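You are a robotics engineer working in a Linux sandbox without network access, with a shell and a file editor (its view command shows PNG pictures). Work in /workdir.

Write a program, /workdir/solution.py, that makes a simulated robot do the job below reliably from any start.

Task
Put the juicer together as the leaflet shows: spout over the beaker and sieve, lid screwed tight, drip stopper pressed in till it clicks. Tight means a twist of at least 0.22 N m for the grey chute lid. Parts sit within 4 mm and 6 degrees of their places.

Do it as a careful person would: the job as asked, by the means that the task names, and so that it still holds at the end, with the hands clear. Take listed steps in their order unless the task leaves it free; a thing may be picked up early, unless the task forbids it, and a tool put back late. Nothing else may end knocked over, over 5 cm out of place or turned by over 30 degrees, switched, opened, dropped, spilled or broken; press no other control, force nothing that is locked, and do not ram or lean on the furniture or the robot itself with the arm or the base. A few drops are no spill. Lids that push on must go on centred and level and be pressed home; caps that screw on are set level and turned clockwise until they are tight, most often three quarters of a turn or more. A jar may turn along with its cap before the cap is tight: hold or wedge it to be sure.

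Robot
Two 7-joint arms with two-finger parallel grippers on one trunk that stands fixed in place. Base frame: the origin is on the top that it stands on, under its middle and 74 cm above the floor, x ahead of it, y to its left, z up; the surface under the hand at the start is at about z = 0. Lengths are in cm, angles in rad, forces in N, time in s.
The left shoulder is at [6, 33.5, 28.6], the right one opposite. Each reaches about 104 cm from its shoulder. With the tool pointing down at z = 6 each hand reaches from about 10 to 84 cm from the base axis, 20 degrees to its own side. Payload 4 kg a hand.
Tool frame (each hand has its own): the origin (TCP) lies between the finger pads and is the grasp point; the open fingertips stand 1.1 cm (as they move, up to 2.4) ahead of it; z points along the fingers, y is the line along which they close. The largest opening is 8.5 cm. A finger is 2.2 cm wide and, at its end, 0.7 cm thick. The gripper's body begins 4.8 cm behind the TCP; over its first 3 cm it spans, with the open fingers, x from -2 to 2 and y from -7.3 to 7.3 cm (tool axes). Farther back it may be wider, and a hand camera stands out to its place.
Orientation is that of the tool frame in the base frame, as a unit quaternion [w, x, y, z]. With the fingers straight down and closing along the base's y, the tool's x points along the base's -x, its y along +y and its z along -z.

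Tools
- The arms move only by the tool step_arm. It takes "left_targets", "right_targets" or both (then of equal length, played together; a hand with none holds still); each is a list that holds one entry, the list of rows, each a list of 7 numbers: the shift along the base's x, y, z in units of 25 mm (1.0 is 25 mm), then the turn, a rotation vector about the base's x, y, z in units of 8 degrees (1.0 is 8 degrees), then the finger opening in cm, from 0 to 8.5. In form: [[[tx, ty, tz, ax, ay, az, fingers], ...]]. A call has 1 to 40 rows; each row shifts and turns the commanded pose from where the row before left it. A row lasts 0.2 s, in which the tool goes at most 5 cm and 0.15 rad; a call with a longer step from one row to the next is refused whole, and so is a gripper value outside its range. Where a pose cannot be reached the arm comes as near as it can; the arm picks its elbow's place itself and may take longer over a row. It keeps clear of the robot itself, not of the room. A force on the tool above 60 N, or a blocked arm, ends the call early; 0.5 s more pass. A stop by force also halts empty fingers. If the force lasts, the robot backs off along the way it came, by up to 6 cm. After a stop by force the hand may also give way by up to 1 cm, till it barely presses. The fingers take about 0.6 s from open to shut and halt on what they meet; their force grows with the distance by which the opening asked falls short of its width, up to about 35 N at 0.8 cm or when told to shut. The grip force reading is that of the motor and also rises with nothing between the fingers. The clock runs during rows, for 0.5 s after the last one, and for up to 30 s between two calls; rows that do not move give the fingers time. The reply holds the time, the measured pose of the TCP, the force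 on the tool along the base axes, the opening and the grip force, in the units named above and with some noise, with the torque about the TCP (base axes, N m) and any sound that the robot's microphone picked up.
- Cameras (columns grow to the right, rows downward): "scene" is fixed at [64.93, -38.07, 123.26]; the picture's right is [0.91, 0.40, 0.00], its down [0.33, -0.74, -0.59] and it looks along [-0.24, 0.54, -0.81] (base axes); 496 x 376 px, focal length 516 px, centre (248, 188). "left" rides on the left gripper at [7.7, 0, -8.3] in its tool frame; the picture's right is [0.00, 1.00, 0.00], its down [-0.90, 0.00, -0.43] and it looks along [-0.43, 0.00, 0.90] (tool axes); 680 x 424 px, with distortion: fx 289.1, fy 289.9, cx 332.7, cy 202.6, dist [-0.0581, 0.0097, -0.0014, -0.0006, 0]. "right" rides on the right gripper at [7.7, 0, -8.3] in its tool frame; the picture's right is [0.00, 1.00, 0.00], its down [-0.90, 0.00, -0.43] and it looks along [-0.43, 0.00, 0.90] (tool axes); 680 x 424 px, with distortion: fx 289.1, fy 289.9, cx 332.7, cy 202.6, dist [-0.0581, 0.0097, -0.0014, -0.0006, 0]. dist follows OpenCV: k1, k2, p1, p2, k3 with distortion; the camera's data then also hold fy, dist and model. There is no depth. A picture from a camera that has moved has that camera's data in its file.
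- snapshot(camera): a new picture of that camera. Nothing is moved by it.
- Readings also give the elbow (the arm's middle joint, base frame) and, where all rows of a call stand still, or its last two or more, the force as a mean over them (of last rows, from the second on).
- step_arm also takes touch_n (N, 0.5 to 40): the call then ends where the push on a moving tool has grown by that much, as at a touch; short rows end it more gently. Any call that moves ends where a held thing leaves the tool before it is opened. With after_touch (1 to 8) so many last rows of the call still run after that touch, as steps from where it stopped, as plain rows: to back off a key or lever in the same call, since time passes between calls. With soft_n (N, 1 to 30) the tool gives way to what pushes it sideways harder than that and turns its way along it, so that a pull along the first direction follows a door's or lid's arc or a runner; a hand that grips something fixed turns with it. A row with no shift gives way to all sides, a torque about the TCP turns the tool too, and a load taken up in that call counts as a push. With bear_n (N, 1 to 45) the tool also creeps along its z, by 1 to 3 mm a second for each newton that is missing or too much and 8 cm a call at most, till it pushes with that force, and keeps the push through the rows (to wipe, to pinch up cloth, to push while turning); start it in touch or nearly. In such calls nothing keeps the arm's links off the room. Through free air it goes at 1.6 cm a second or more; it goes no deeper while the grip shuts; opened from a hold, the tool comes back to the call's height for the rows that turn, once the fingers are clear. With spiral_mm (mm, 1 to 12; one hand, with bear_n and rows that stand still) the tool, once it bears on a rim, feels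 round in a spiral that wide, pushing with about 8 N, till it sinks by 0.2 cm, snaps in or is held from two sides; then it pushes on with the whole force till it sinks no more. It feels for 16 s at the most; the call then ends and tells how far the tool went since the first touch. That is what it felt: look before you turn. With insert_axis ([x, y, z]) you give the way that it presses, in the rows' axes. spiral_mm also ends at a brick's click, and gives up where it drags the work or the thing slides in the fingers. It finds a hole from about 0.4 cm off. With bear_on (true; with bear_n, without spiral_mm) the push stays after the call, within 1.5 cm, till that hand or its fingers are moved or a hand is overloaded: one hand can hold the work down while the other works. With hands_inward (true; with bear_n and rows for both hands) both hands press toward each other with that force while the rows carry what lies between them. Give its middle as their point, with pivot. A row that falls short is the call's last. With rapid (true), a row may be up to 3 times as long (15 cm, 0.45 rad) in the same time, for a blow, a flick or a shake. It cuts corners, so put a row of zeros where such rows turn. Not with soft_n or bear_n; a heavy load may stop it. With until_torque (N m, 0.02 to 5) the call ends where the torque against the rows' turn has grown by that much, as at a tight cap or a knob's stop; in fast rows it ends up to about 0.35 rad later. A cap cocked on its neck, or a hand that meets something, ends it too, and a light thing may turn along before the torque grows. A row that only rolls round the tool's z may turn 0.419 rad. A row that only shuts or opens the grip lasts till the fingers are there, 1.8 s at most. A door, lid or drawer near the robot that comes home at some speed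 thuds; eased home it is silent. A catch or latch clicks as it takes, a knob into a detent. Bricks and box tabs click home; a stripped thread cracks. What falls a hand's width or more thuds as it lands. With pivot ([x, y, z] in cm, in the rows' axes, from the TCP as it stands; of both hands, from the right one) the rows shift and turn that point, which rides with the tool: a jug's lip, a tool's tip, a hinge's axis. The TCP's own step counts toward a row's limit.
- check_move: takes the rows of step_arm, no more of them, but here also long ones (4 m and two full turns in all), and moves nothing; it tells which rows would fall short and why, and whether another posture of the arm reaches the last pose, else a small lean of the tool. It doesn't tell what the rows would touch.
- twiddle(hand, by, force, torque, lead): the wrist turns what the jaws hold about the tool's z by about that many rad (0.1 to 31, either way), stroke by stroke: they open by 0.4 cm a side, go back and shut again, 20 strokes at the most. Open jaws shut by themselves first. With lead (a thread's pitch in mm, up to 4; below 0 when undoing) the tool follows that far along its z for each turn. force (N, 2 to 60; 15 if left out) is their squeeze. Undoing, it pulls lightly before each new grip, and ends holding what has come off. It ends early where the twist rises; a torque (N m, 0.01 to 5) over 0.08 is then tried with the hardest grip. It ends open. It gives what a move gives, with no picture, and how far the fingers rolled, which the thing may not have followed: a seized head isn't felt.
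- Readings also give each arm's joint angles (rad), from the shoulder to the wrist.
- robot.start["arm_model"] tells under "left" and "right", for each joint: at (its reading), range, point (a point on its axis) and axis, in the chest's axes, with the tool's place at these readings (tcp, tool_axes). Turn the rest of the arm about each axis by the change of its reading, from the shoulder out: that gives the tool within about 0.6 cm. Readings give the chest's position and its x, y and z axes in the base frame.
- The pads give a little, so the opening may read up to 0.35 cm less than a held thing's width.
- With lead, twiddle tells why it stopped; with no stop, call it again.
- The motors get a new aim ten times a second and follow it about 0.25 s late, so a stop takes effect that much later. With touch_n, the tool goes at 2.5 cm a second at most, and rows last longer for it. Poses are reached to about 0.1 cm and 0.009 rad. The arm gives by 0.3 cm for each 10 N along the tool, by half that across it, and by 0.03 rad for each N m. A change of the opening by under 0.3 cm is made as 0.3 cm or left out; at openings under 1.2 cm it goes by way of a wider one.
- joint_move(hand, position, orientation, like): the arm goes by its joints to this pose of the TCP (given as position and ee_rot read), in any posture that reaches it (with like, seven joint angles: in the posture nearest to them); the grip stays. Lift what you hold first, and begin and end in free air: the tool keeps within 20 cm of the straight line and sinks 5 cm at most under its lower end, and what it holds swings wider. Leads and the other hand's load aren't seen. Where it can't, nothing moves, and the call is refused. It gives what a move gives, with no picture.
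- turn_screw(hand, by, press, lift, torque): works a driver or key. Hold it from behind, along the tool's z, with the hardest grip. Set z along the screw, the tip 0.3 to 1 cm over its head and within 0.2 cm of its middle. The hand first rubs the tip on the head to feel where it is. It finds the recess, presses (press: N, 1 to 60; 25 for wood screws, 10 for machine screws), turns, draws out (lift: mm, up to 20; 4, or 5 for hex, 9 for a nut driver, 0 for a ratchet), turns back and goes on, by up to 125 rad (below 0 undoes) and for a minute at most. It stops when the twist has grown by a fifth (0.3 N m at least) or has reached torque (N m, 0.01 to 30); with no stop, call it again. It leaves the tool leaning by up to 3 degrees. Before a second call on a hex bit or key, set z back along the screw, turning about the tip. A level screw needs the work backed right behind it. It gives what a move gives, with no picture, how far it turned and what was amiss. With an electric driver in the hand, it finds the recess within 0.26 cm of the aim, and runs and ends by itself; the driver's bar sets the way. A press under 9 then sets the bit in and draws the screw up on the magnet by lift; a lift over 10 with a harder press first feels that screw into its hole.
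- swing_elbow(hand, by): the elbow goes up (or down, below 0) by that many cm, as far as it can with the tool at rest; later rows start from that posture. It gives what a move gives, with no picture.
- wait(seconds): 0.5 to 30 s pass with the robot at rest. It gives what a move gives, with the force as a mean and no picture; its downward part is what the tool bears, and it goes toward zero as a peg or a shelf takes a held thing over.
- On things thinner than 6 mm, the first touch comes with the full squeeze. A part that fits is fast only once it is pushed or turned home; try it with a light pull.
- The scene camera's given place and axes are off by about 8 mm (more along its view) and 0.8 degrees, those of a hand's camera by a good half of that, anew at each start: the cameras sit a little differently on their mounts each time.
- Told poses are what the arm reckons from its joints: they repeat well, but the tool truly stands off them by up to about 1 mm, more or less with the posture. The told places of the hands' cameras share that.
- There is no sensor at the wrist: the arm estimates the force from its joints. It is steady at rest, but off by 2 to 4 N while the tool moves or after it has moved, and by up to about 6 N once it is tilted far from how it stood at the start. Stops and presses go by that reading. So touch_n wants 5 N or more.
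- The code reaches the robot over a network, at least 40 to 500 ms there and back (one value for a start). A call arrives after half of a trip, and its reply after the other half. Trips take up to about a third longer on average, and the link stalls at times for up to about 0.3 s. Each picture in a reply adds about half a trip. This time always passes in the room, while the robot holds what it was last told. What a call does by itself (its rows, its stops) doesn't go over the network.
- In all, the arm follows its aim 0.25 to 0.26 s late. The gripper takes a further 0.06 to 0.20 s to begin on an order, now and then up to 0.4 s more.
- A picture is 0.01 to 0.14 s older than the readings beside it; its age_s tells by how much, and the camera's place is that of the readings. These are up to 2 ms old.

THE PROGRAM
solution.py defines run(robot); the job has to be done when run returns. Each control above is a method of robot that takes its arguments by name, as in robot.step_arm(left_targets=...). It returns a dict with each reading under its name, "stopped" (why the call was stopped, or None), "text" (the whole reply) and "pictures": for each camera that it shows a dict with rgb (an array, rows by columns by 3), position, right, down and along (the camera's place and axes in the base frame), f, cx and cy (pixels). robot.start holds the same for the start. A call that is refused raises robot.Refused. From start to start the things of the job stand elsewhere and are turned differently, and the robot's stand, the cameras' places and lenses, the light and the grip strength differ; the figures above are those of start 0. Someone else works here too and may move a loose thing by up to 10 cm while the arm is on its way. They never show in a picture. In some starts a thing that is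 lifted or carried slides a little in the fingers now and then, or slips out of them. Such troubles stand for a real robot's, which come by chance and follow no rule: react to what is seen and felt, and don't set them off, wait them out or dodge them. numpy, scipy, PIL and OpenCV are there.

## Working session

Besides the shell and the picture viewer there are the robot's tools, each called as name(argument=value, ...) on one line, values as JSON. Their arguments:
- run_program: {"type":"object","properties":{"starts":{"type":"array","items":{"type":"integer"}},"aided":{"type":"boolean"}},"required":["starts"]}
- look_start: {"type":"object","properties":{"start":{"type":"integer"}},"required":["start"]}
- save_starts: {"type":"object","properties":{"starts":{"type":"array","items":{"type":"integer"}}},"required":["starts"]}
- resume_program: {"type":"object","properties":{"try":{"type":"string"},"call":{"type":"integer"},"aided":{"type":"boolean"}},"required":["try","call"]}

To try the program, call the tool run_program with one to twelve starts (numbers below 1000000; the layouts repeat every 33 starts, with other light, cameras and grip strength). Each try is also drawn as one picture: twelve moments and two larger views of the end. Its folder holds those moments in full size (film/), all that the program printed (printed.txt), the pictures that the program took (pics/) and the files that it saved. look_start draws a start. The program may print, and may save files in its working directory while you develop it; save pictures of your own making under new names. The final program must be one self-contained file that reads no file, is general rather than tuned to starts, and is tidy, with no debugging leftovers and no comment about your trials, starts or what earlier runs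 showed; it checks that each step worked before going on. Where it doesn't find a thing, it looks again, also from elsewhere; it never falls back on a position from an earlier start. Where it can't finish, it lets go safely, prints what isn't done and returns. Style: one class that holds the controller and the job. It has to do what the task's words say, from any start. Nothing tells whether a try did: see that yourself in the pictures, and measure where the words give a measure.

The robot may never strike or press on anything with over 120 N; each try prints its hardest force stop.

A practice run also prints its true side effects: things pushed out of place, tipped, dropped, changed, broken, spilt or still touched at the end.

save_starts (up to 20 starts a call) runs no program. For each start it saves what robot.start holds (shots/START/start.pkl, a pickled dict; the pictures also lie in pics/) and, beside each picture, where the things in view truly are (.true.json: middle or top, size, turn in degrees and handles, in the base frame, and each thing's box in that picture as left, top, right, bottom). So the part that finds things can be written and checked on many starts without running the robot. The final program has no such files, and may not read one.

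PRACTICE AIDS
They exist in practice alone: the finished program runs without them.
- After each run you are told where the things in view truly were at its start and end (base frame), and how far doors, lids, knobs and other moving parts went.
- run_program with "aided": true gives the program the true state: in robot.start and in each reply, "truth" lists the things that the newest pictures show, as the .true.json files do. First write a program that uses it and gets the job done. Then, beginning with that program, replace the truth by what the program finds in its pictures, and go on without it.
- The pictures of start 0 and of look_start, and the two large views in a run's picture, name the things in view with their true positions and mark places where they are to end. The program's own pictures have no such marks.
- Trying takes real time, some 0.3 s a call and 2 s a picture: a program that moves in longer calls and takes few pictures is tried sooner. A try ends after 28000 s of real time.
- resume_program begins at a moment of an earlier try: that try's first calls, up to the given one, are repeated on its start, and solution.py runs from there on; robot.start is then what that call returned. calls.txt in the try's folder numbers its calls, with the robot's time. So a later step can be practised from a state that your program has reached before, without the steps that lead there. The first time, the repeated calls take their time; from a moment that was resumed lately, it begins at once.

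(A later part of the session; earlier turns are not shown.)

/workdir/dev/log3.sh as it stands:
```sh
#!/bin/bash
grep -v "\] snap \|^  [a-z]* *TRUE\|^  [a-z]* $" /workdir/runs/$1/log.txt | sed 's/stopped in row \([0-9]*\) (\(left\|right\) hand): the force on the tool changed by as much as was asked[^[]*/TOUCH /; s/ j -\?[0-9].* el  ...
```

resume_program(try="050_start219", call=342, aided=true)

```text
start 219: the program ran to its end; ended at 841 s after 59 calls; force stops 0; side effects: none; picture: runs/054_start219/film.png
truly, at the start (base frame, cm): orange beaker middle [41.0, 17.5, 5.1], turned 90.0 degrees; black pulp cup middle [41.7, 51.7, 5.1], turned 90.0 degrees; white sieve middle [41.0, 26.5, 2.4], turned 90.0 degrees; grey juicing bowl middle [20.0, 6.6, 3.9], turned 90.0 degrees; red seal middle [41.0, 33.5, 1.6], turned 90.0 degrees; green wiper ring middle [33.0, 70.5, 3.9], turned 90.0 degrees; strainer basket middle [32.5, 0.5, 4.4], turned 90.0 degrees; brown auger middle [32.5, 10.5, 3.8], turned 90.0 degrees; cream hopper middle [33.9, 58.3, 3.0], turned 90.0 degrees; black pusher middle [21.5, 69.5, 5.3], turned 90.0 degrees; yellow pulp gate middle [41.0, 45.3, 2.7], turned 90.0 degrees; grey chute lid middle [20.7, 57.8, 4.9], turned 90.0 degrees; orange drip stopper middle [41.0, 39.5, 2.4], turned 90.0 degrees; juicer base middle [23.5, 35.0, 8.2], turned 90.0 degrees; juicer board middle [29.5, 35.0, 1.1], turned 90.0 degrees
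truly, at the end (base frame, cm): orange beaker middle [23.6, 25.1, 5.7], turned 45.0 degrees; black pulp cup middle [23.5, 44.8, 5.7], turned 105.0 degrees; white sieve middle [23.6, 25.1, 9.6], turned -15.0 degrees; grey juicing bowl middle [23.6, 35.0, 13.9], turned 90.0 degrees; cream hopper middle [23.7, 35.0, 25.0], turned -59.0 degrees; black pusher middle [23.7, 35.0, 24.3], turned -178.0 degrees; yellow pulp gate middle [23.6, 43.1, 14.3], turned 90.0 degrees; grey chute lid middle [23.6, 34.9, 20.1], turned 46.0 degrees; orange drip stopper middle [23.7, 26.3, 14.6], turned -11.0 degrees; juicer base middle [23.6, 35.0, 8.2], turned 90.0 degrees; juicer board middle [29.5, 35.0, 1.1], turned 90.0 degrees
The juicer is put together.
```

```bash
cd /workdir && dev/log3.sh $(basename runs/054*) 250 | grep -v "   fit" | sed "s/\['hardest press of base, trunk or arm so far: \([0-9]*\) N'\]/P\1/" | cut -c1-200
```

```text
  [1] 732s l  [21.5, 39.74, 41.6] yaw -65.3 tilt 0.2 F [-0.1, -0.5, 0.3] g 8.53 0.1 P36 
  [3] 737s l  [28.29, 37.27, 41.56] yaw -155.0 tilt 0.3 F [-0.3, 0.2, -0.5] g 8.53 0.2 P36 
  [5] 741s l  [25.76, 30.24, 41.59] yaw 114.7 tilt 0.3 F [0.4, 0.1, -0.5] g 8.53 0.0 P36 
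   guesses hopper 5s 0.29 [21.3 44.6  3.4] t60 | 0.28 [22.8 42.8  4.2] t64 | 0.28 [28.3 25.7  4.2] t66 | 0.28 [21.1 44.2  3.5] t57 TRUE@6 [23.5, 35.6, 25.4] yaw 45.0 tilt 16 z [21.8, 29.1]
   guesses hopper 1s 0.73 [23.5 35.6 25.4] t15 | 0.43 [23.8 35.7 25.7] t14 | 0.33 [23.6 35.3 25.3] t23 | 0.31 [23.3 36.9 26.8] t13 TRUE@6 [23.5, 35.6, 25.4] yaw 45.0 tilt 16 z [21.8, 29.1]
  [7] 752s l  [26.66, 69.18, 19.6] yaw 177.3 tilt 0.4 F [-0.5, 1.3, -0.7] g 8.53 0.1 P36 
  [9] 756s l  [21.87, 74.75, 19.75] yaw -93.6 tilt 0.2 F [-0.8, -0.9, 0.0] g 8.53 0.1 P36 
  [11] 760s l  [20.36, 69.51, 20.45] yaw -3.2 tilt 11.7 F [0.1, -0.2, 0.3] g 8.53 0.1 P36 
   guesses pusher 5s 0.68 [21.6 69.6  5.1] t0 | 0.30 [ 8.2 66.3  5. ] t0 | 0.28 [21.3 70.   5.1] t179 | 0.28 [ 8.6 78.9  3.5] t84 TRUE@12 [21.6, 69.5, 5.3] yaw -135.0 tilt 0 z [0.9, 9.7]
  [13] check_move every row is in reach
hopper plan w 0.4 pen 0.02 take 0.10 [27.2  37.8  28.82] tilt 25 yaw -75 put 0.02 [23.84 30.91 28.55] tilt 10 yaw 180
  [14] check_move every row is in reach
hopper plan w 0.4 pen 0.02 take 0.10 [27.2  37.8  28.82] tilt 25 yaw -75 put 0.00 [37.08 55.66  6.66] tilt 10 yaw -135
  [15] 771s l  [25.95, 42.32, 38.73] yaw -75.4 tilt 25.2 F [0.6, 2.0, -0.5] g 1.97 0.0 P36 
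  [17] 773s l  [26.96, 38.87, 30.98] yaw -75.8 tilt 26.2 F [0.2, 1.4, 0.0] g 1.97 0.1 P36 
  [19] 775s l {'touch_n': 8} [27.22, 37.95, 28.93] yaw -75.2 tilt 25.7 F [0.7, 1.8, 0.5] g 1.97 0.1 P36 
  [20] 776s l  [27.19, 37.97, 28.92] yaw -75.2 tilt 25.6 F [-0.2, 2.6, 0.0] g 0.41 27.9 P36 
   grip hopper [-0.02  0.07 -0.08] [ 0.5  0.1 -1.8]  above 0.70 true [0. 0. 0.] tilt 16 err [0.09 0.16 0.04]
  [22] 778s l  [27.18, 37.93, 31.92] yaw -75.2 tilt 25.6 F [0.9, 1.5, -0.2] g 0.41 28.3 P36 
  [23] 782s l  [36.93, 55.74, 9.62] yaw -136.7 tilt 9.9 F [-0.1, -0.7, 0.7] g 0.41 28.1 P36 
   grip hopper [-0.03  0.04 -0.01] [ 0.2 -0.2 -1.2]  above -18.92 true [-0.07  0.04  0.02] tilt 1 err [0.2  0.02 0.09]
  [25] 786s l {'touch_n': 6} [36.9, 55.58, 6.72] yaw -137.6 tilt 10.0 F [-0.8, -0.9, 1.3] g 0.41 28.7 P36 TOUCH 
  [26] 788s l  [36.92, 55.59, 6.72] yaw -137.6 tilt 10.0 F [-0.6, -0.8, 1.1] g 1.39 0.1 P36 
  [27] 790s l  [36.88, 55.67, 13.76] yaw -137.6 tilt 9.9 F [-0.5, -0.6, 0.0] g 1.39 0.1 P36 
hopper plan w 0.4 pen 0.00 take 0.00 [36.91 55.49  6.69] tilt 0 yaw -135 put 0.01 [23.6  30.91 28.57] tilt 0 yaw 180
  [28] 792s l  [36.92, 55.37, 17.7] yaw -134.8 tilt 0.4 F [-0.9, -0.6, -1.1] g 2.0 0.1 P36 
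  [30] 794s l  [36.81, 55.55, 8.46] yaw -135.0 tilt 0.2 F [-0.5, -1.1, 0.4] g 2.0 0.0 P36 
  [32] 796s l {'touch_n': 8} [36.9, 55.41, 6.72] yaw -134.8 tilt 0.3 F [-0.8, -1.4, -0.2] g 2.0 0.1 P36 
  [33] 797s l  [36.88, 55.47, 6.74] yaw -135.0 tilt 0.2 F [-0.7, -1.1, 0.0] g 0.43 28.9 P36 
   grip hopper [0.16 0.07 0.01] [ 0.2 -0.2  2.4]  above -21.88 true [0. 0. 0.] tilt 0 err [0.1  0.12 0.03]
  [35] 799s l  [36.86, 55.46, 9.83] yaw -135.0 tilt 0.1 F [0.3, -0.8, -1.2] g 0.43 28.3 P36 
  [36] 803s l  [23.61, 30.9, 30.66] yaw -177.8 tilt 0.3 F [0.5, -0.9, -0.2] g 0.43 28.4 P36 
   grip hopper [ 0.03 -0.03  0.01] [ 0.  -0.1  0.4]  above 2.01 true [ 0.06 -0.08  0.  ] tilt 0 err [ 0.12 -0.03  0.02]
  [38] 807s l {'touch_n': 7} [23.9, 30.9, 28.75] yaw -176.9 tilt 0.4 F [0.2, -1.0, 0.8] g 0.43 28.4 P36 TOUCH 
   grip hopper [-0.02  0.02 -0.09] [ 0.6 -0.5  0.1]  above 0.20 true [ 0.04 -0.09 -0.01] tilt 1 err [ 0.1  -0.09  0.11]
  [40] 810s l  [23.9, 30.89, 28.75] yaw -176.9 tilt 0.4 F [0.0, -0.4, -0.1] g 1.39 0.0 P36 
  [41] 811s l  [23.92, 30.93, 35.79] yaw -176.9 tilt 0.5 F [-0.1, -1.1, 0.1] g 1.39 0.1 P36 
   RESULT hopper True [ 0.16 -0.04  0.13] tilt 1 yaw -179 TRUE@42 [23.7, 35.0, 25.0] yaw -59.0 tilt 0 z [22.9, 27.1]
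>>> hopper: in place
pusher plan w 2.8 pen 0.00 take 0.02 [21.59 69.55 10.03] tilt 0 yaw -105 put 0.84 [23.68 34.99 29.  ] tilt 0 yaw -150
pusher plan w 2.8 pen 0.00 take 0.02 [21.59 69.55 10.03] tilt 0 yaw -105 put 0.84 [23.68 34.99 29.  ] tilt 0 yaw -150
  [43] 816s l  [21.44, 69.52, 21.01] yaw -105.0 tilt 0.2 F [0.2, -0.9, 1.4] g 4.41 0.0 P36 
  [45] 818s l  [21.63, 69.57, 13.0] yaw -105.1 tilt 0.1 F [0.1, -0.7, 0.3] g 4.41 0.0 P36 
  [47] 821s l {'touch_n': 8} [21.66, 69.58, 10.12] yaw -105.1 tilt 0.2 F [0.7, -0.4, 1.2] g 4.41 0.0 P36 
  [48] 822s l  [21.66, 69.57, 10.11] yaw -105.1 tilt 0.0 F [0.9, -0.4, 1.2] g 2.75 31.6 P36 
   grip pusher [-0.02  0.02 -0.  ] [ 0.6  0.4 -0. ]  above -18.93 true [0. 0. 0.] tilt 0 err [ 0.06 -0.01 -0.12]
  [50] 824s l  [21.7, 69.51, 13.18] yaw -105.1 tilt 0.2 F [-0.3, 0.0, -1.5] g 2.75 32.0 P36 
  [51] 828s l  [23.66, 35.09, 34.44] yaw -149.4 tilt 1.0 F [0.1, -1.0, -0.4] g 2.75 32.1 P36 
   grip pusher [0.08 0.01 0.09] [-0.1 -0.2 -0. ]  above 5.32 true [-0.04 -0.03  0.23] tilt 1 err [ 0.16 -0.02  0.03] MOVED
  [53] 834s l {'touch_n': 7} [23.84, 35.04, 29.35] yaw -149.7 tilt 0.7 F [-0.1, -1.5, 1.5] g 2.75 32.0 P36 TOUCH 
   grip pusher [0.03 0.02 0.25] [-0.2 -0.1 -0. ] SLID above 0.07 true [-0.03 -0.05  0.24] tilt 1 err [ 0.13 -0.08 -0.12] MOVED
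  [55] 837s l  [23.84, 35.04, 29.35] yaw -149.9 tilt 0.7 F [0.4, -1.4, 0.6] g 3.65 0.2 P36 
  [56] 838s l  [23.77, 35.08, 36.36] yaw -149.7 tilt 0.7 F [0.7, -1.3, -1.2] g 3.65 0.0 P36 
   RESULT pusher True [-0.13  0.07 -0.11] tilt 1 yaw 30 TRUE@57 [23.7, 35.0, 24.3] yaw -178.0 tilt 0 z [19.9, 28.7]
>>> pusher: in place
  [58] 840s l  [23.79, 35.07, 36.31] yaw -149.7 tilt 0.7 F [0.4, -1.3, -1.1] g 4.44 0.0 P36 
  [59] 841s l  [23.79, 35.07, 36.31] yaw -149.7 tilt 0.7 F [0.5, -1.2, -1.1] g 4.44 0.1 P36 
>>> The juicer is put together.
END 
  seal  
  wiper  
```

```bash
cd /workdir && cat dev/mk2.sh && dev/mk2.sh && wc -l solution.py && awk 'length>120' solution.py | wc -l && python3 -m py_compile solution.py && (python3 -m pyflakes solution.py 2>/dev/null; true) && tail -30 solution.py
```

```text
#!/bin/bash
# mk2.sh [script]: with a script, the logging wrapper is added
cd /workdir; cat dev/geom.py dev/vis.py dev/search.py dev/parts.py dev/arm.py dev/job2.py > solution.py
if [ -n "$1" ]; then cat dev/dbg2.py >> solution.py; python3 -c "import sys; print('SCRIPT =', repr(sys.argv[1]))" "$1" >> solution.py; fi
python3 -c "exec(open('solution.py').read())"
1261 solution.py
0
        except (Setback, self.robot.Refused) as why:
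            print(f"{what}: {why}")
            return False

    def get_clear(self):
        for go_home in (True, True, False):
            if self.succeeds("hand", self.clear_hand, go_home):
                return

    def run(self):
        order, setbacks = ["base", *LEAFLET], dict.fromkeys(SHAPES, 0)
        while self.undone and not self.held and max(setbacks.values()) < 7:
            name = min(self.undone, key=order.index)
            if self.succeeds(name, self.take_stock if name == "base" else partial(self.put_on, name), setbacks[name]):
                self.undone.remove(name)
                print(f"{name}: in place")
            else:
                setbacks[name] += 1
                self.get_clear()
                self.forget(name)
                if name == "pusher":
                    # The hopper lies loose on the chute, and may have been cocked meanwhile.
                    self.forget("hopper")
        self.get_clear()
        left = [name for name in LEAFLET if name in self.undone]
        print("Not done: " + ", ".join(left) if left else "The juicer is put together.")


def run(robot):
    Job(robot).run()
```

```bash
cd /workdir && sed -n 1,420p solution.py
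```

```text
"""Puts the juicer together as its leaflet shows.

The parts are found and measured by fitting the outlines of their shapes to the left hand's pictures.
Lengths are in cm, and a pose is a 4 x 4 matrix in the base frame unless it is said to be in another.
"""

import itertools
import math
import re
from functools import partial
from types import SimpleNamespace as Record

import cv2
import numpy as np
from scipy.spatial.transform import Rotation

UP = np.array([0.0, 0.0, 1.0])


# ---------------------------------------------------------------- poses

def turn(vector):
    return Rotation.from_rotvec(vector).as_matrix()


def rotvec(matrix):
    return Rotation.from_matrix(matrix[:3, :3]).as_rotvec()


def pose(position, rotation=None):
    out = np.eye(4)
    out[:3, 3] = position
    if rotation is not None:
        out[:3, :3] = rotation
    return out


def upright(position, yaw=0.0):
    return pose(position, turn(UP * math.radians(yaw)))


def inverse(frame):
    return pose(-frame[:3, 3] @ frame[:3, :3], frame[:3, :3].T)


def apply(frame, points):
    return np.asarray(points, float) @ frame[:3, :3].T + frame[:3, 3]


def nudged(frame, step):
    """The frame shifted by step[:3] and turned by step[3:], both in its own axes."""
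    return frame @ pose(step[:3], turn(step[3:6]))


def shifted(frame, shift):
    return pose(frame[:3, 3] + shift, frame[:3, :3])


def unit(vectors):
    return vectors / (np.linalg.norm(vectors, axis=-1, keepdims=True) + 1e-12)


def yaw_of(frame):
    return math.degrees(math.atan2(frame[1, 0] - frame[0, 1], frame[0, 0] + frame[1, 1]))


def tilt_of(frame):
    return math.degrees(math.acos(min(1.0, max(-1.0, frame[2, 2]))))


def wrapped(angle):
    return (angle + 180.0) % 360.0 - 180.0


# ---------------------------------------------------------------- shapes

def make_shape(lathes=(), boxes=(), step=0.3):
    """A solid of turned profiles (x, y, closed loop of (r, z)) and boxes, with its edges sampled."""
    cones, edges = [], []
    for x, y, loop in lathes:
        loop = np.array(loop, float)
        sides = unit(np.roll(loop, -1, 0) - loop)
        for i, (r, z) in enumerate(loop):
            r1, z1 = loop[(i + 1) % len(loop)]
            if max(r, r1) > 0:
                cones.append((x, y, r, z, r1, z1 + 1e-3 * (z1 == z)))
            if r > 0:
                count = max(20, int(2 * math.pi * r / step))
                angle = np.arange(count) * 2 * math.pi / count
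                out = np.stack([np.cos(angle), np.sin(angle), 0 * angle], 1)
                normals = [dz * out - dr * UP for dr, dz in (sides[i - 1], sides[i])]
                edges.append(np.stack([out * r + (x, y, z), np.cross(UP, out), *normals], 1))
    axes = np.eye(3)
    for box in np.reshape(boxes, (-1, 3, 2)):
        for a, b, c in ((0, 1, 2), (1, 2, 0), (2, 0, 1)):
            count = max(2, int((box[a, 1] - box[a, 0]) / step * 1.5))
            run = np.linspace(*box[a], count + 2)[1:-1, None] * axes[a]
            for i, j in ((0, 0), (0, 1), (1, 0), (1, 1)):
                points = run + box[b, i] * axes[b] + box[c, j] * axes[c]
                edges.append(np.stack(np.broadcast_arrays(
                    points, axes[a], axes[b] * (2 * i - 1), axes[c] * (2 * j - 1)), 1))
    edges = np.concatenate(edges)
    low, high = edges[:, 0].min(0), edges[:, 0].max(0)
    return Record(cones=np.reshape(cones, (-1, 6)), boxes=np.reshape(boxes, (-1, 3, 2)), edges=edges,
                  middle=(low + high) / 2, reach=np.linalg.norm(high - low) / 2, top=high[2], step=step,
                  is_round=not len(boxes))


def first_hit(shape, origins, rays):
    """How far along each ray the shape is met (inf where it is missed), in the shape's frame."""
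    best = np.full(len(rays), np.inf)
    origins = np.broadcast_to(origins, rays.shape)
    near = np.linalg.norm(np.cross(shape.middle - origins, rays), axis=1) < shape.reach
    o, d = origins[near, None], rays[near, None]
    found = np.full(len(o), np.inf)
    with np.errstate(divide="ignore", invalid="ignore"):
        if len(shape.cones):
            x, y, r0, z0, r1, z1 = shape.cones.T
            slope = (r1 - r0) / (z1 - z0)
            ox, oy, radius, grow = o[..., 0] - x, o[..., 1] - y, r0 + slope * (o[..., 2] - z0), slope * d[..., 2]
            a = d[..., 0] ** 2 + d[..., 1] ** 2 - grow ** 2
            b = ox * d[..., 0] + oy * d[..., 1] - radius * grow
            root = np.sqrt(b * b - a * (ox * ox + oy * oy - radius * radius))
            for t in ((-b - root) / a, (-b + root) / a):
                along = (o[..., 2] + t * d[..., 2] - z0) / (z1 - z0)
                found = np.minimum(found, np.where((t > 0) & (along >= 0) & (along <= 1), t, np.inf).min(1))
        if len(shape.boxes):
            t = (shape.boxes - o[..., None]) / d[..., None]
            enter, leave = t.min(3).max(2), t.max(3).min(2)
            found = np.minimum(found, np.where((enter < leave) & (leave > 0), np.maximum(enter, 0), np.inf).min(1))
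    best[near] = found
    return best


def outline(shape, eye):
    """Points and tangents of the edges that an eye sees, and which of them are contours."""
    points, tangents, first, second = shape.edges.transpose(1, 0, 2)
    sees_first, sees_second = ((eye - points) * first).sum(1) > 0, ((eye - points) * second).sum(1) > 0
    contour = sees_first != sees_second
    keep = contour | (sees_first & ((first * second).sum(1) < 0.6))
    points, tangents, contour = [points[keep]], [tangents[keep]], [contour[keep]]
    for x, y, r0, z0, r1, z1 in shape.cones:
        count = int(math.hypot(r1 - r0, z1 - z0) / shape.step * 1.5)
        cosine = (r0 - (r1 - r0) / (z1 - z0) * (z0 - eye[2])) / (math.hypot(eye[0] - x, eye[1] - y) + 1e-9)
        if count and abs(cosine) < 0.95:
            for side in (-1, 1):
                angle = math.atan2(eye[1] - y, eye[0] - x) + side * math.acos(cosine)
                out = np.array([math.cos(angle), math.sin(angle), 0.0])
                start, run = out * r0 + (x, y, z0), out * (r1 - r0) + UP * (z1 - z0)
                points.append(start + np.linspace(0, 1, count + 2)[1:-1, None] * run)
                tangents.append(np.tile(unit(run), (count, 1)))
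                contour.append(np.ones(count, bool))
    points, tangents, contour = map(np.concatenate, (points, tangents, contour))
    rays = unit(eye - points)
    lifted = points + 0.06 * rays
    free = np.isinf(first_hit(shape, lifted, rays))
    return points[free], tangents[free], contour[free]


# ---------------------------------------------------------------- pictures

CHANCE = 0.25


def fingertip(opening):
    """How far the fingertips stand ahead of the TCP."""
    return 5.715 * math.sqrt(1 - (opening / 11.43 - 0.085) ** 2) - 3.25


def gripper_boxes(opening):
    """Fingers, links, body and camera as boxes in the tool frame."""
    inner, tip = opening / 2, fingertip(opening)
    finger = [(1.1, inner, inner + 0.75, tip - 0.7, tip),
              (1.1, inner, inner + 1.45, tip - 4.2, tip - 0.7),
              (1.9, inner, inner + 3.1, tip - 5.8, tip - 4.2),
              (1.9, 0.5, 5.0 + inner / 2, -7.0, tip - 5.8),
              (1.9, 0.5, 7.3, -10.0, -7.0)]
    boxes = [(-x, x, *sorted((side * y0, side * y1)), z0, z1) for x, y0, y1, z0, z1 in finger for side in (-1, 1)]
    return boxes + [(-2.0, 2.0, -4.0, 4.0, -8.0, -4.8), (-6.0, 4.5, -4.5, 4.5, -26.0, -8.0)]


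def make_view(picture, tool, opening):
    rgb = picture["rgb"].astype(np.float32)
    axes = Rotation.from_matrix(np.array([picture[k] for k in ("right", "down", "along")]).T).as_matrix()
    return Record(rgb=rgb, smooth=cv2.GaussianBlur(rgb, (0, 0), 0.7), told=pose(picture["position"], axes),
                  focal=np.array([picture["f"], picture.get("fy", picture["f"])]),
                  centre=np.array([picture["cx"], picture["cy"]]), dist=picture.get("dist", np.zeros(5)),
                  tool=tool, hand=make_shape(boxes=gripper_boxes(opening), step=9.0), edges=None)


def project(view, points):
    """Pixels of points given in the camera's frame."""
    depth = np.maximum(points[..., 2], 0.5)
    x, y = points[..., 0] / depth, points[..., 1] / depth
    k1, k2, p1, p2, k3 = view.dist
    r2 = np.minimum(x * x + y * y, 4.0)
    radial = 1 + r2 * (k1 + r2 * (k2 + r2 * k3))
    return np.stack([x * radial + 2 * p1 * x * y + p2 * (r2 + 2 * x * x),
                     y * radial + p1 * (r2 + 2 * y * y) + 2 * p2 * x * y], -1) * view.focal + view.centre


def within(view, pixels, margin=5):
    return ((pixels > margin) & (pixels < np.array(view.rgb.shape[1::-1]) - margin)).all(-1)


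def sample(image, pixels, mode=cv2.INTER_LINEAR):
    pixels = pixels.astype(np.float32)
    return cv2.remap(image, pixels[..., 0], pixels[..., 1], mode, borderMode=cv2.BORDER_REPLICATE)


def unhidden(points, eye, blockers):
    """Which points an eye sees past the blockers, each a (shape, frame)."""
    free = np.ones(len(points), bool)
    for shape, frame in blockers:
        back = inverse(frame)
        origin = apply(back, eye)
        rays = apply(back, points) - origin
        length = np.linalg.norm(rays, axis=1)
        free &= first_hit(shape, origin, rays / length[:, None]) > length - 0.15
    return free


def seen_outline(view, camera, shape, frame, blockers):
    """The shape's visible edge points (own frame), their pixels and their normals in the picture."""
    points, tangents, contour = outline(shape, apply(inverse(frame), camera[:3, 3]))
    local = inverse(camera) @ frame
    pixels = project(view, apply(local, points))
    keep = within(view, pixels) & unhidden(apply(frame, points), camera[:3, 3], [(view.hand, view.tool)] + blockers)
    along = unit(project(view, apply(local, points + 0.01 * tangents)) - pixels)
    return points[keep], pixels[keep], along[keep, ::-1] * (1, -1), contour[keep]


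def edge_offsets(view, pixels, normals, width, count=5):
    """The strongest edges along each normal: their offsets in pixels and strengths from 0 to 1."""
    steps = np.arange(-width - 1.5, width + 1.6, 0.5)
    line = pixels[:, None] + steps[:, None] * normals[:, None]
    along = normals[:, None, ::-1] * (1, -1)
    colour = sum(sample(view.smooth, line + k * along, cv2.INTER_CUBIC) for k in (-1.3, 0, 1.3)) / 3
    colour = np.sqrt(np.maximum(colour, 0) + 12) * 22
    slope = np.linalg.norm(colour[:, 2:] - colour[:, :-2], axis=2)
    before, here, after = slope[:, :-2], slope[:, 1:-1], slope[:, 2:]
    strength = np.where((here > before) & (here >= after), here ** 2 / (here ** 2 + 36), 0)
    offset = steps[2:-2] + 0.25 * np.clip((before - after) / (before - 2 * here + after - 1e-6), -1, 1)
    order = np.argsort(-strength, 1)[:, :count]
    return np.take_along_axis(offset, order, 1), np.take_along_axis(strength, order, 1)


def fit(scene, sigma, spreads=(4, 2.5, 1.5, 1.0, 0.7), start=None):
    """Fits unknowns with the given prior spread so that modelled edges lie on pictured ones.

    scene(x) lists (view, camera, shape, frame, blockers). Returns x and each entry's share of matched contour.
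    """
    sigma = np.asarray(sigma, float)
    x = np.zeros(len(sigma)) if start is None else np.array(start, float)
    shares = np.zeros(len(scene(x)))
    for spread in spreads:
        trials = [scene(x + 1e-4 * step) for step in np.eye(len(x))]
        rows = []
        for i, (view, camera, shape, frame, blockers) in enumerate(scene(x)):
            points, pixels, normals, contour = seen_outline(view, camera, shape, frame, blockers)
            if len(points) < 12:
                continue
            moved = [project(view, apply(inverse(t[i][1]) @ t[i][3], points)) for t in trials]
            slopes = ((np.array(moved) - pixels) * normals).sum(2).T / 1e-4
            weights = np.where(contour, 1.0, 0.6) * min(1.0, 60 / len(points))
            rows.append((slopes, *edge_offsets(view, pixels, normals, 2 + 2.5 * spread), weights,
                         np.full(len(points), i), contour))
        if not rows:
            break
        slopes, offsets, strengths, weights, owner, contour = map(np.concatenate, zip(*rows))
        step = np.zeros(len(x))
        for _ in range(8):
            votes = strengths * np.exp(-0.5 * ((offsets - (slopes @ step)[:, None]) / spread) ** 2)
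            votes *= (weights / (votes.sum(1) + 0.3) / max(spread, 0.7) ** 2)[:, None]
            normal = slopes.T @ (slopes * votes.sum(1)[:, None]) + np.diag(sigma ** -2)
            step = np.linalg.solve(normal, slopes.T @ (votes * offsets).sum(1) - x / sigma ** 2)
        x += step
        matched = (strengths * np.exp(-0.5 * ((offsets - (slopes @ step)[:, None]) / 0.9) ** 2)).max(1)
        shares = np.bincount(owner, matched * contour, len(shares)) / (np.bincount(owner, contour, len(shares)) + 1e-9)
    return x, shares


def tones(rgb):
    """Colours as logarithms: red over green, blue over green, and brightness."""
    logs = np.log(np.maximum(rgb, 0) + 12.0)
    return np.stack([logs[..., 0] - logs[..., 1], logs[..., 2] - logs[..., 1], logs.mean(-1)], -1)


def likeness(seen, colour):
    """From 0 to 1, how like the colour the white-balanced tones are."""
    spread = 0.07 + 0.25 * math.hypot(*colour[:2]) + 0.02 * colour[2] ** 2
    return np.exp(-0.5 * (((seen - colour) / (spread, spread, 0.55)) ** 2).sum(-1))


def surface(shape, eye):
    """Up to 40 points spread over the side of the shape that an eye sees."""
    ahead = unit(shape.middle - eye)
    side = unit(np.cross(ahead, (0.3, 0.5, 0.1)))
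    grid = np.mgrid[-1:1:15j, -1:1:15j].reshape(2, -1).T * shape.reach * 0.8
    rays = unit(shape.middle + grid @ (side, np.cross(ahead, side)) - eye)
    hits = first_hit(shape, eye, rays)
    met = np.isfinite(hits)
    return thinned(eye + rays[met] * hits[met, None], 40)


def thinned(items, count):
    return items[np.linspace(0, len(items) - 1, min(len(items), count)).astype(int)]


def edge_map(view):
    """For eight directions, how clearly each pixel lies on an edge across that direction."""
    if view.edges is None:
        colour = np.sqrt(np.maximum(view.smooth, 0) + 12) * 22
        across, down = (cv2.Sobel(colour, -1, *order, scale=0.125) for order in ((1, 0), (0, 1)))
        slopes = np.array([np.linalg.norm(across * math.cos(a) + down * math.sin(a), axis=2)
                           for a in np.arange(8) * math.pi / 8])
        clear = np.maximum(slopes - np.roll(slopes, 4, 0), 0) ** 2
        view.edges = np.array([cv2.GaussianBlur(cv2.dilate(x, None), (0, 0), 0.7) for x in clear / (clear + 25)])
        view.edges[:, blind(view)] = CHANCE
    return view.edges


def blind(view):
    """The pixels that show nothing of the room: the gripper and the picture's border."""
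    height, width = view.rgb.shape[:2]
    pixels = np.mgrid[0:height:4, 0:width:4][::-1].transpose(1, 2, 0) + 1.5
    lens = np.array([(view.focal[0], 0, view.centre[0]), (0, view.focal[1], view.centre[1]), (0, 0, 1)])
    flat = cv2.undistortPoints(pixels.reshape(-1, 1, 2), lens, np.array(view.dist, float))[:, 0]
    local = inverse(view.tool) @ view.told
    hits = first_hit(view.hand, local[:3, 3], unit(np.c_[flat, np.ones(len(flat))]) @ local[:3, :3].T)
    mask = cv2.resize(np.uint8(np.isfinite(hits)).reshape(pixels.shape[:2]), (width, height)) > 0
    mask[[0, -1]] = mask[:, [0, -1]] = True
    return mask


def pixels_of(view, local, points):
    """Row and column of each point in each of the poses, which are given in the camera's frame."""
    pixels = project(view, np.float32(points @ local[:, :3, :3].transpose(0, 2, 1) + local[:, None, :3, 3]))
    cells = np.clip(np.round(pixels[..., ::-1]), 0, np.array(view.rgb.shape[:2]) - 1).astype(int)
    return cells[..., 0], cells[..., 1]


def match(view, camera, shape, frames):
    """How well the outline lies on pictured edges in each of these poses, which must be much alike."""
    local = inverse(camera) @ frames
    middle = local[len(local) // 2]
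    points, tangents, contour = (thinned(items, 130) for items in outline(shape, inverse(middle)[:3, 3]))
    weights = np.where(contour, 1.0, 0.5)
    along = project(view, apply(middle, points + 0.01 * tangents)) - project(view, apply(middle, points))
    layer = (np.round(np.arctan2(along[:, 1], along[:, 0]) * 8 / math.pi).astype(int) + 4) % 8
    return edge_map(view)[(layer, *pixels_of(view, local, points))] @ weights / weights.sum()


def overlap(one, other):
    """Whether one (shape, frame) stands over the other."""
    for (shape, frame), (below, place) in ((one, other), (other, one)):
        back = inverse(place)
        points = apply(back, apply(frame, thinned(shape.edges[:, 0], 80)) + 40 * UP)
        if np.isfinite(first_hit(below, points, np.tile(-back[:3, 2], (len(points), 1)))).mean() > 0.25:
            return True
    return False


def standing_poses(shape):
    return [upright((0, 0, 0), yaw) for yaw in range(0, 1 if shape.is_round else 360, 24)]


def cocked_poses(shape):
    """The shape upright, and tilted about its middle to all sides."""
    tilts = [np.zeros(3)] + [apply(upright((0, 0, 0), yaw), (tilt, 0, 0))
                             for tilt, step in ((0.22, 60), (0.45, 36)) for yaw in range(0, 360, step)]
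    return [pose(shape.middle, turn(tilt)) @ pose(-shape.middle) for tilt in tilts]


def centre_of_mass(shape):
    x, y, r0, z0, r1, z1 = shape.cones.T
    volumes = np.r_[(r0 * r0 + r0 * r1 + r1 * r1) * (z1 - z0) * math.pi / 3, np.diff(shape.boxes).prod((1, 2))]
    return volumes @ np.vstack([np.c_[x, y, (z0 + z1) / 2], shape.boxes.mean(2)]) / volumes.sum()


def resting_poses(shape):
    """The ways in which the shape can stand or lie over the origin, on a level top at height 0."""
    centre, poses = centre_of_mass(shape), []
    for around in (0,) if shape.is_round else (0, 90):
        turns = [turn((0, a, 0)) @ turn(UP * math.radians(around)) for a in np.radians(np.arange(360))]
        heights = np.array([((centre - shape.edges[:, 0]) @ rotation[2]).max() for rotation in turns])
        for a in range(1, 180) if around else range(181):
            if heights[a] <= heights[np.arange(a - 6, a + 7)].min():
                resting = pose(UP * heights[a] - turns[a] @ centre, turns[a])
                yaws = (0,) if shape.is_round and a in (0, 180) else range(0, 360, 20)
                poses += [upright((0, 0, 0), yaw) @ resting for yaw in yaws]
    return poses


def candidates(views, shape, colour, poses, centres, step, count=6):
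    """The likeliest places of a shape in any of the poses, within 3 cm of the centres.

    views: (view, camera, white-balanced tones) each.
    """
    side = np.arange(-round(3 / step), round(3 / step) + 1) * step
    offsets = np.array([(x, y, 0) for x in side for y in side])
    paints = [np.where(blind(view), 0.0, likeness(seen, colour)) for view, _, seen in views]
    found = []
    for centre in centres:
        watching = [(view, camera, paint) for (view, camera, _), paint in zip(views, paints)
                    if within(view, project(view, apply(inverse(camera), centre)), -15)]
        for frame in poses if watching else ():
            frames = np.tile(shifted(frame, centre), (len(offsets), 1, 1))
            frames[:, :3, 3] += offsets
            shares = []
            for view, camera, paint in watching:
                points = surface(shape, apply(inverse(shifted(frame, centre)), camera[:3, 3]))
                shares.append(paint[pixels_of(view, inverse(camera) @ frames, points)].sum(1) / max(1, len(points)))
            if np.max(shares) < 0.15:
                break
            scores = sum((match(view, camera, shape, frames) - CHANCE) * np.sqrt(share)
                         for (view, camera, _), share in zip(watching, shares)) / math.sqrt(len(watching))
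            found.append((scores.max(), frames[scores.argmax()]))
    best = []
    for _, frame in sorted(found, key=lambda entry: -entry[0]):
```

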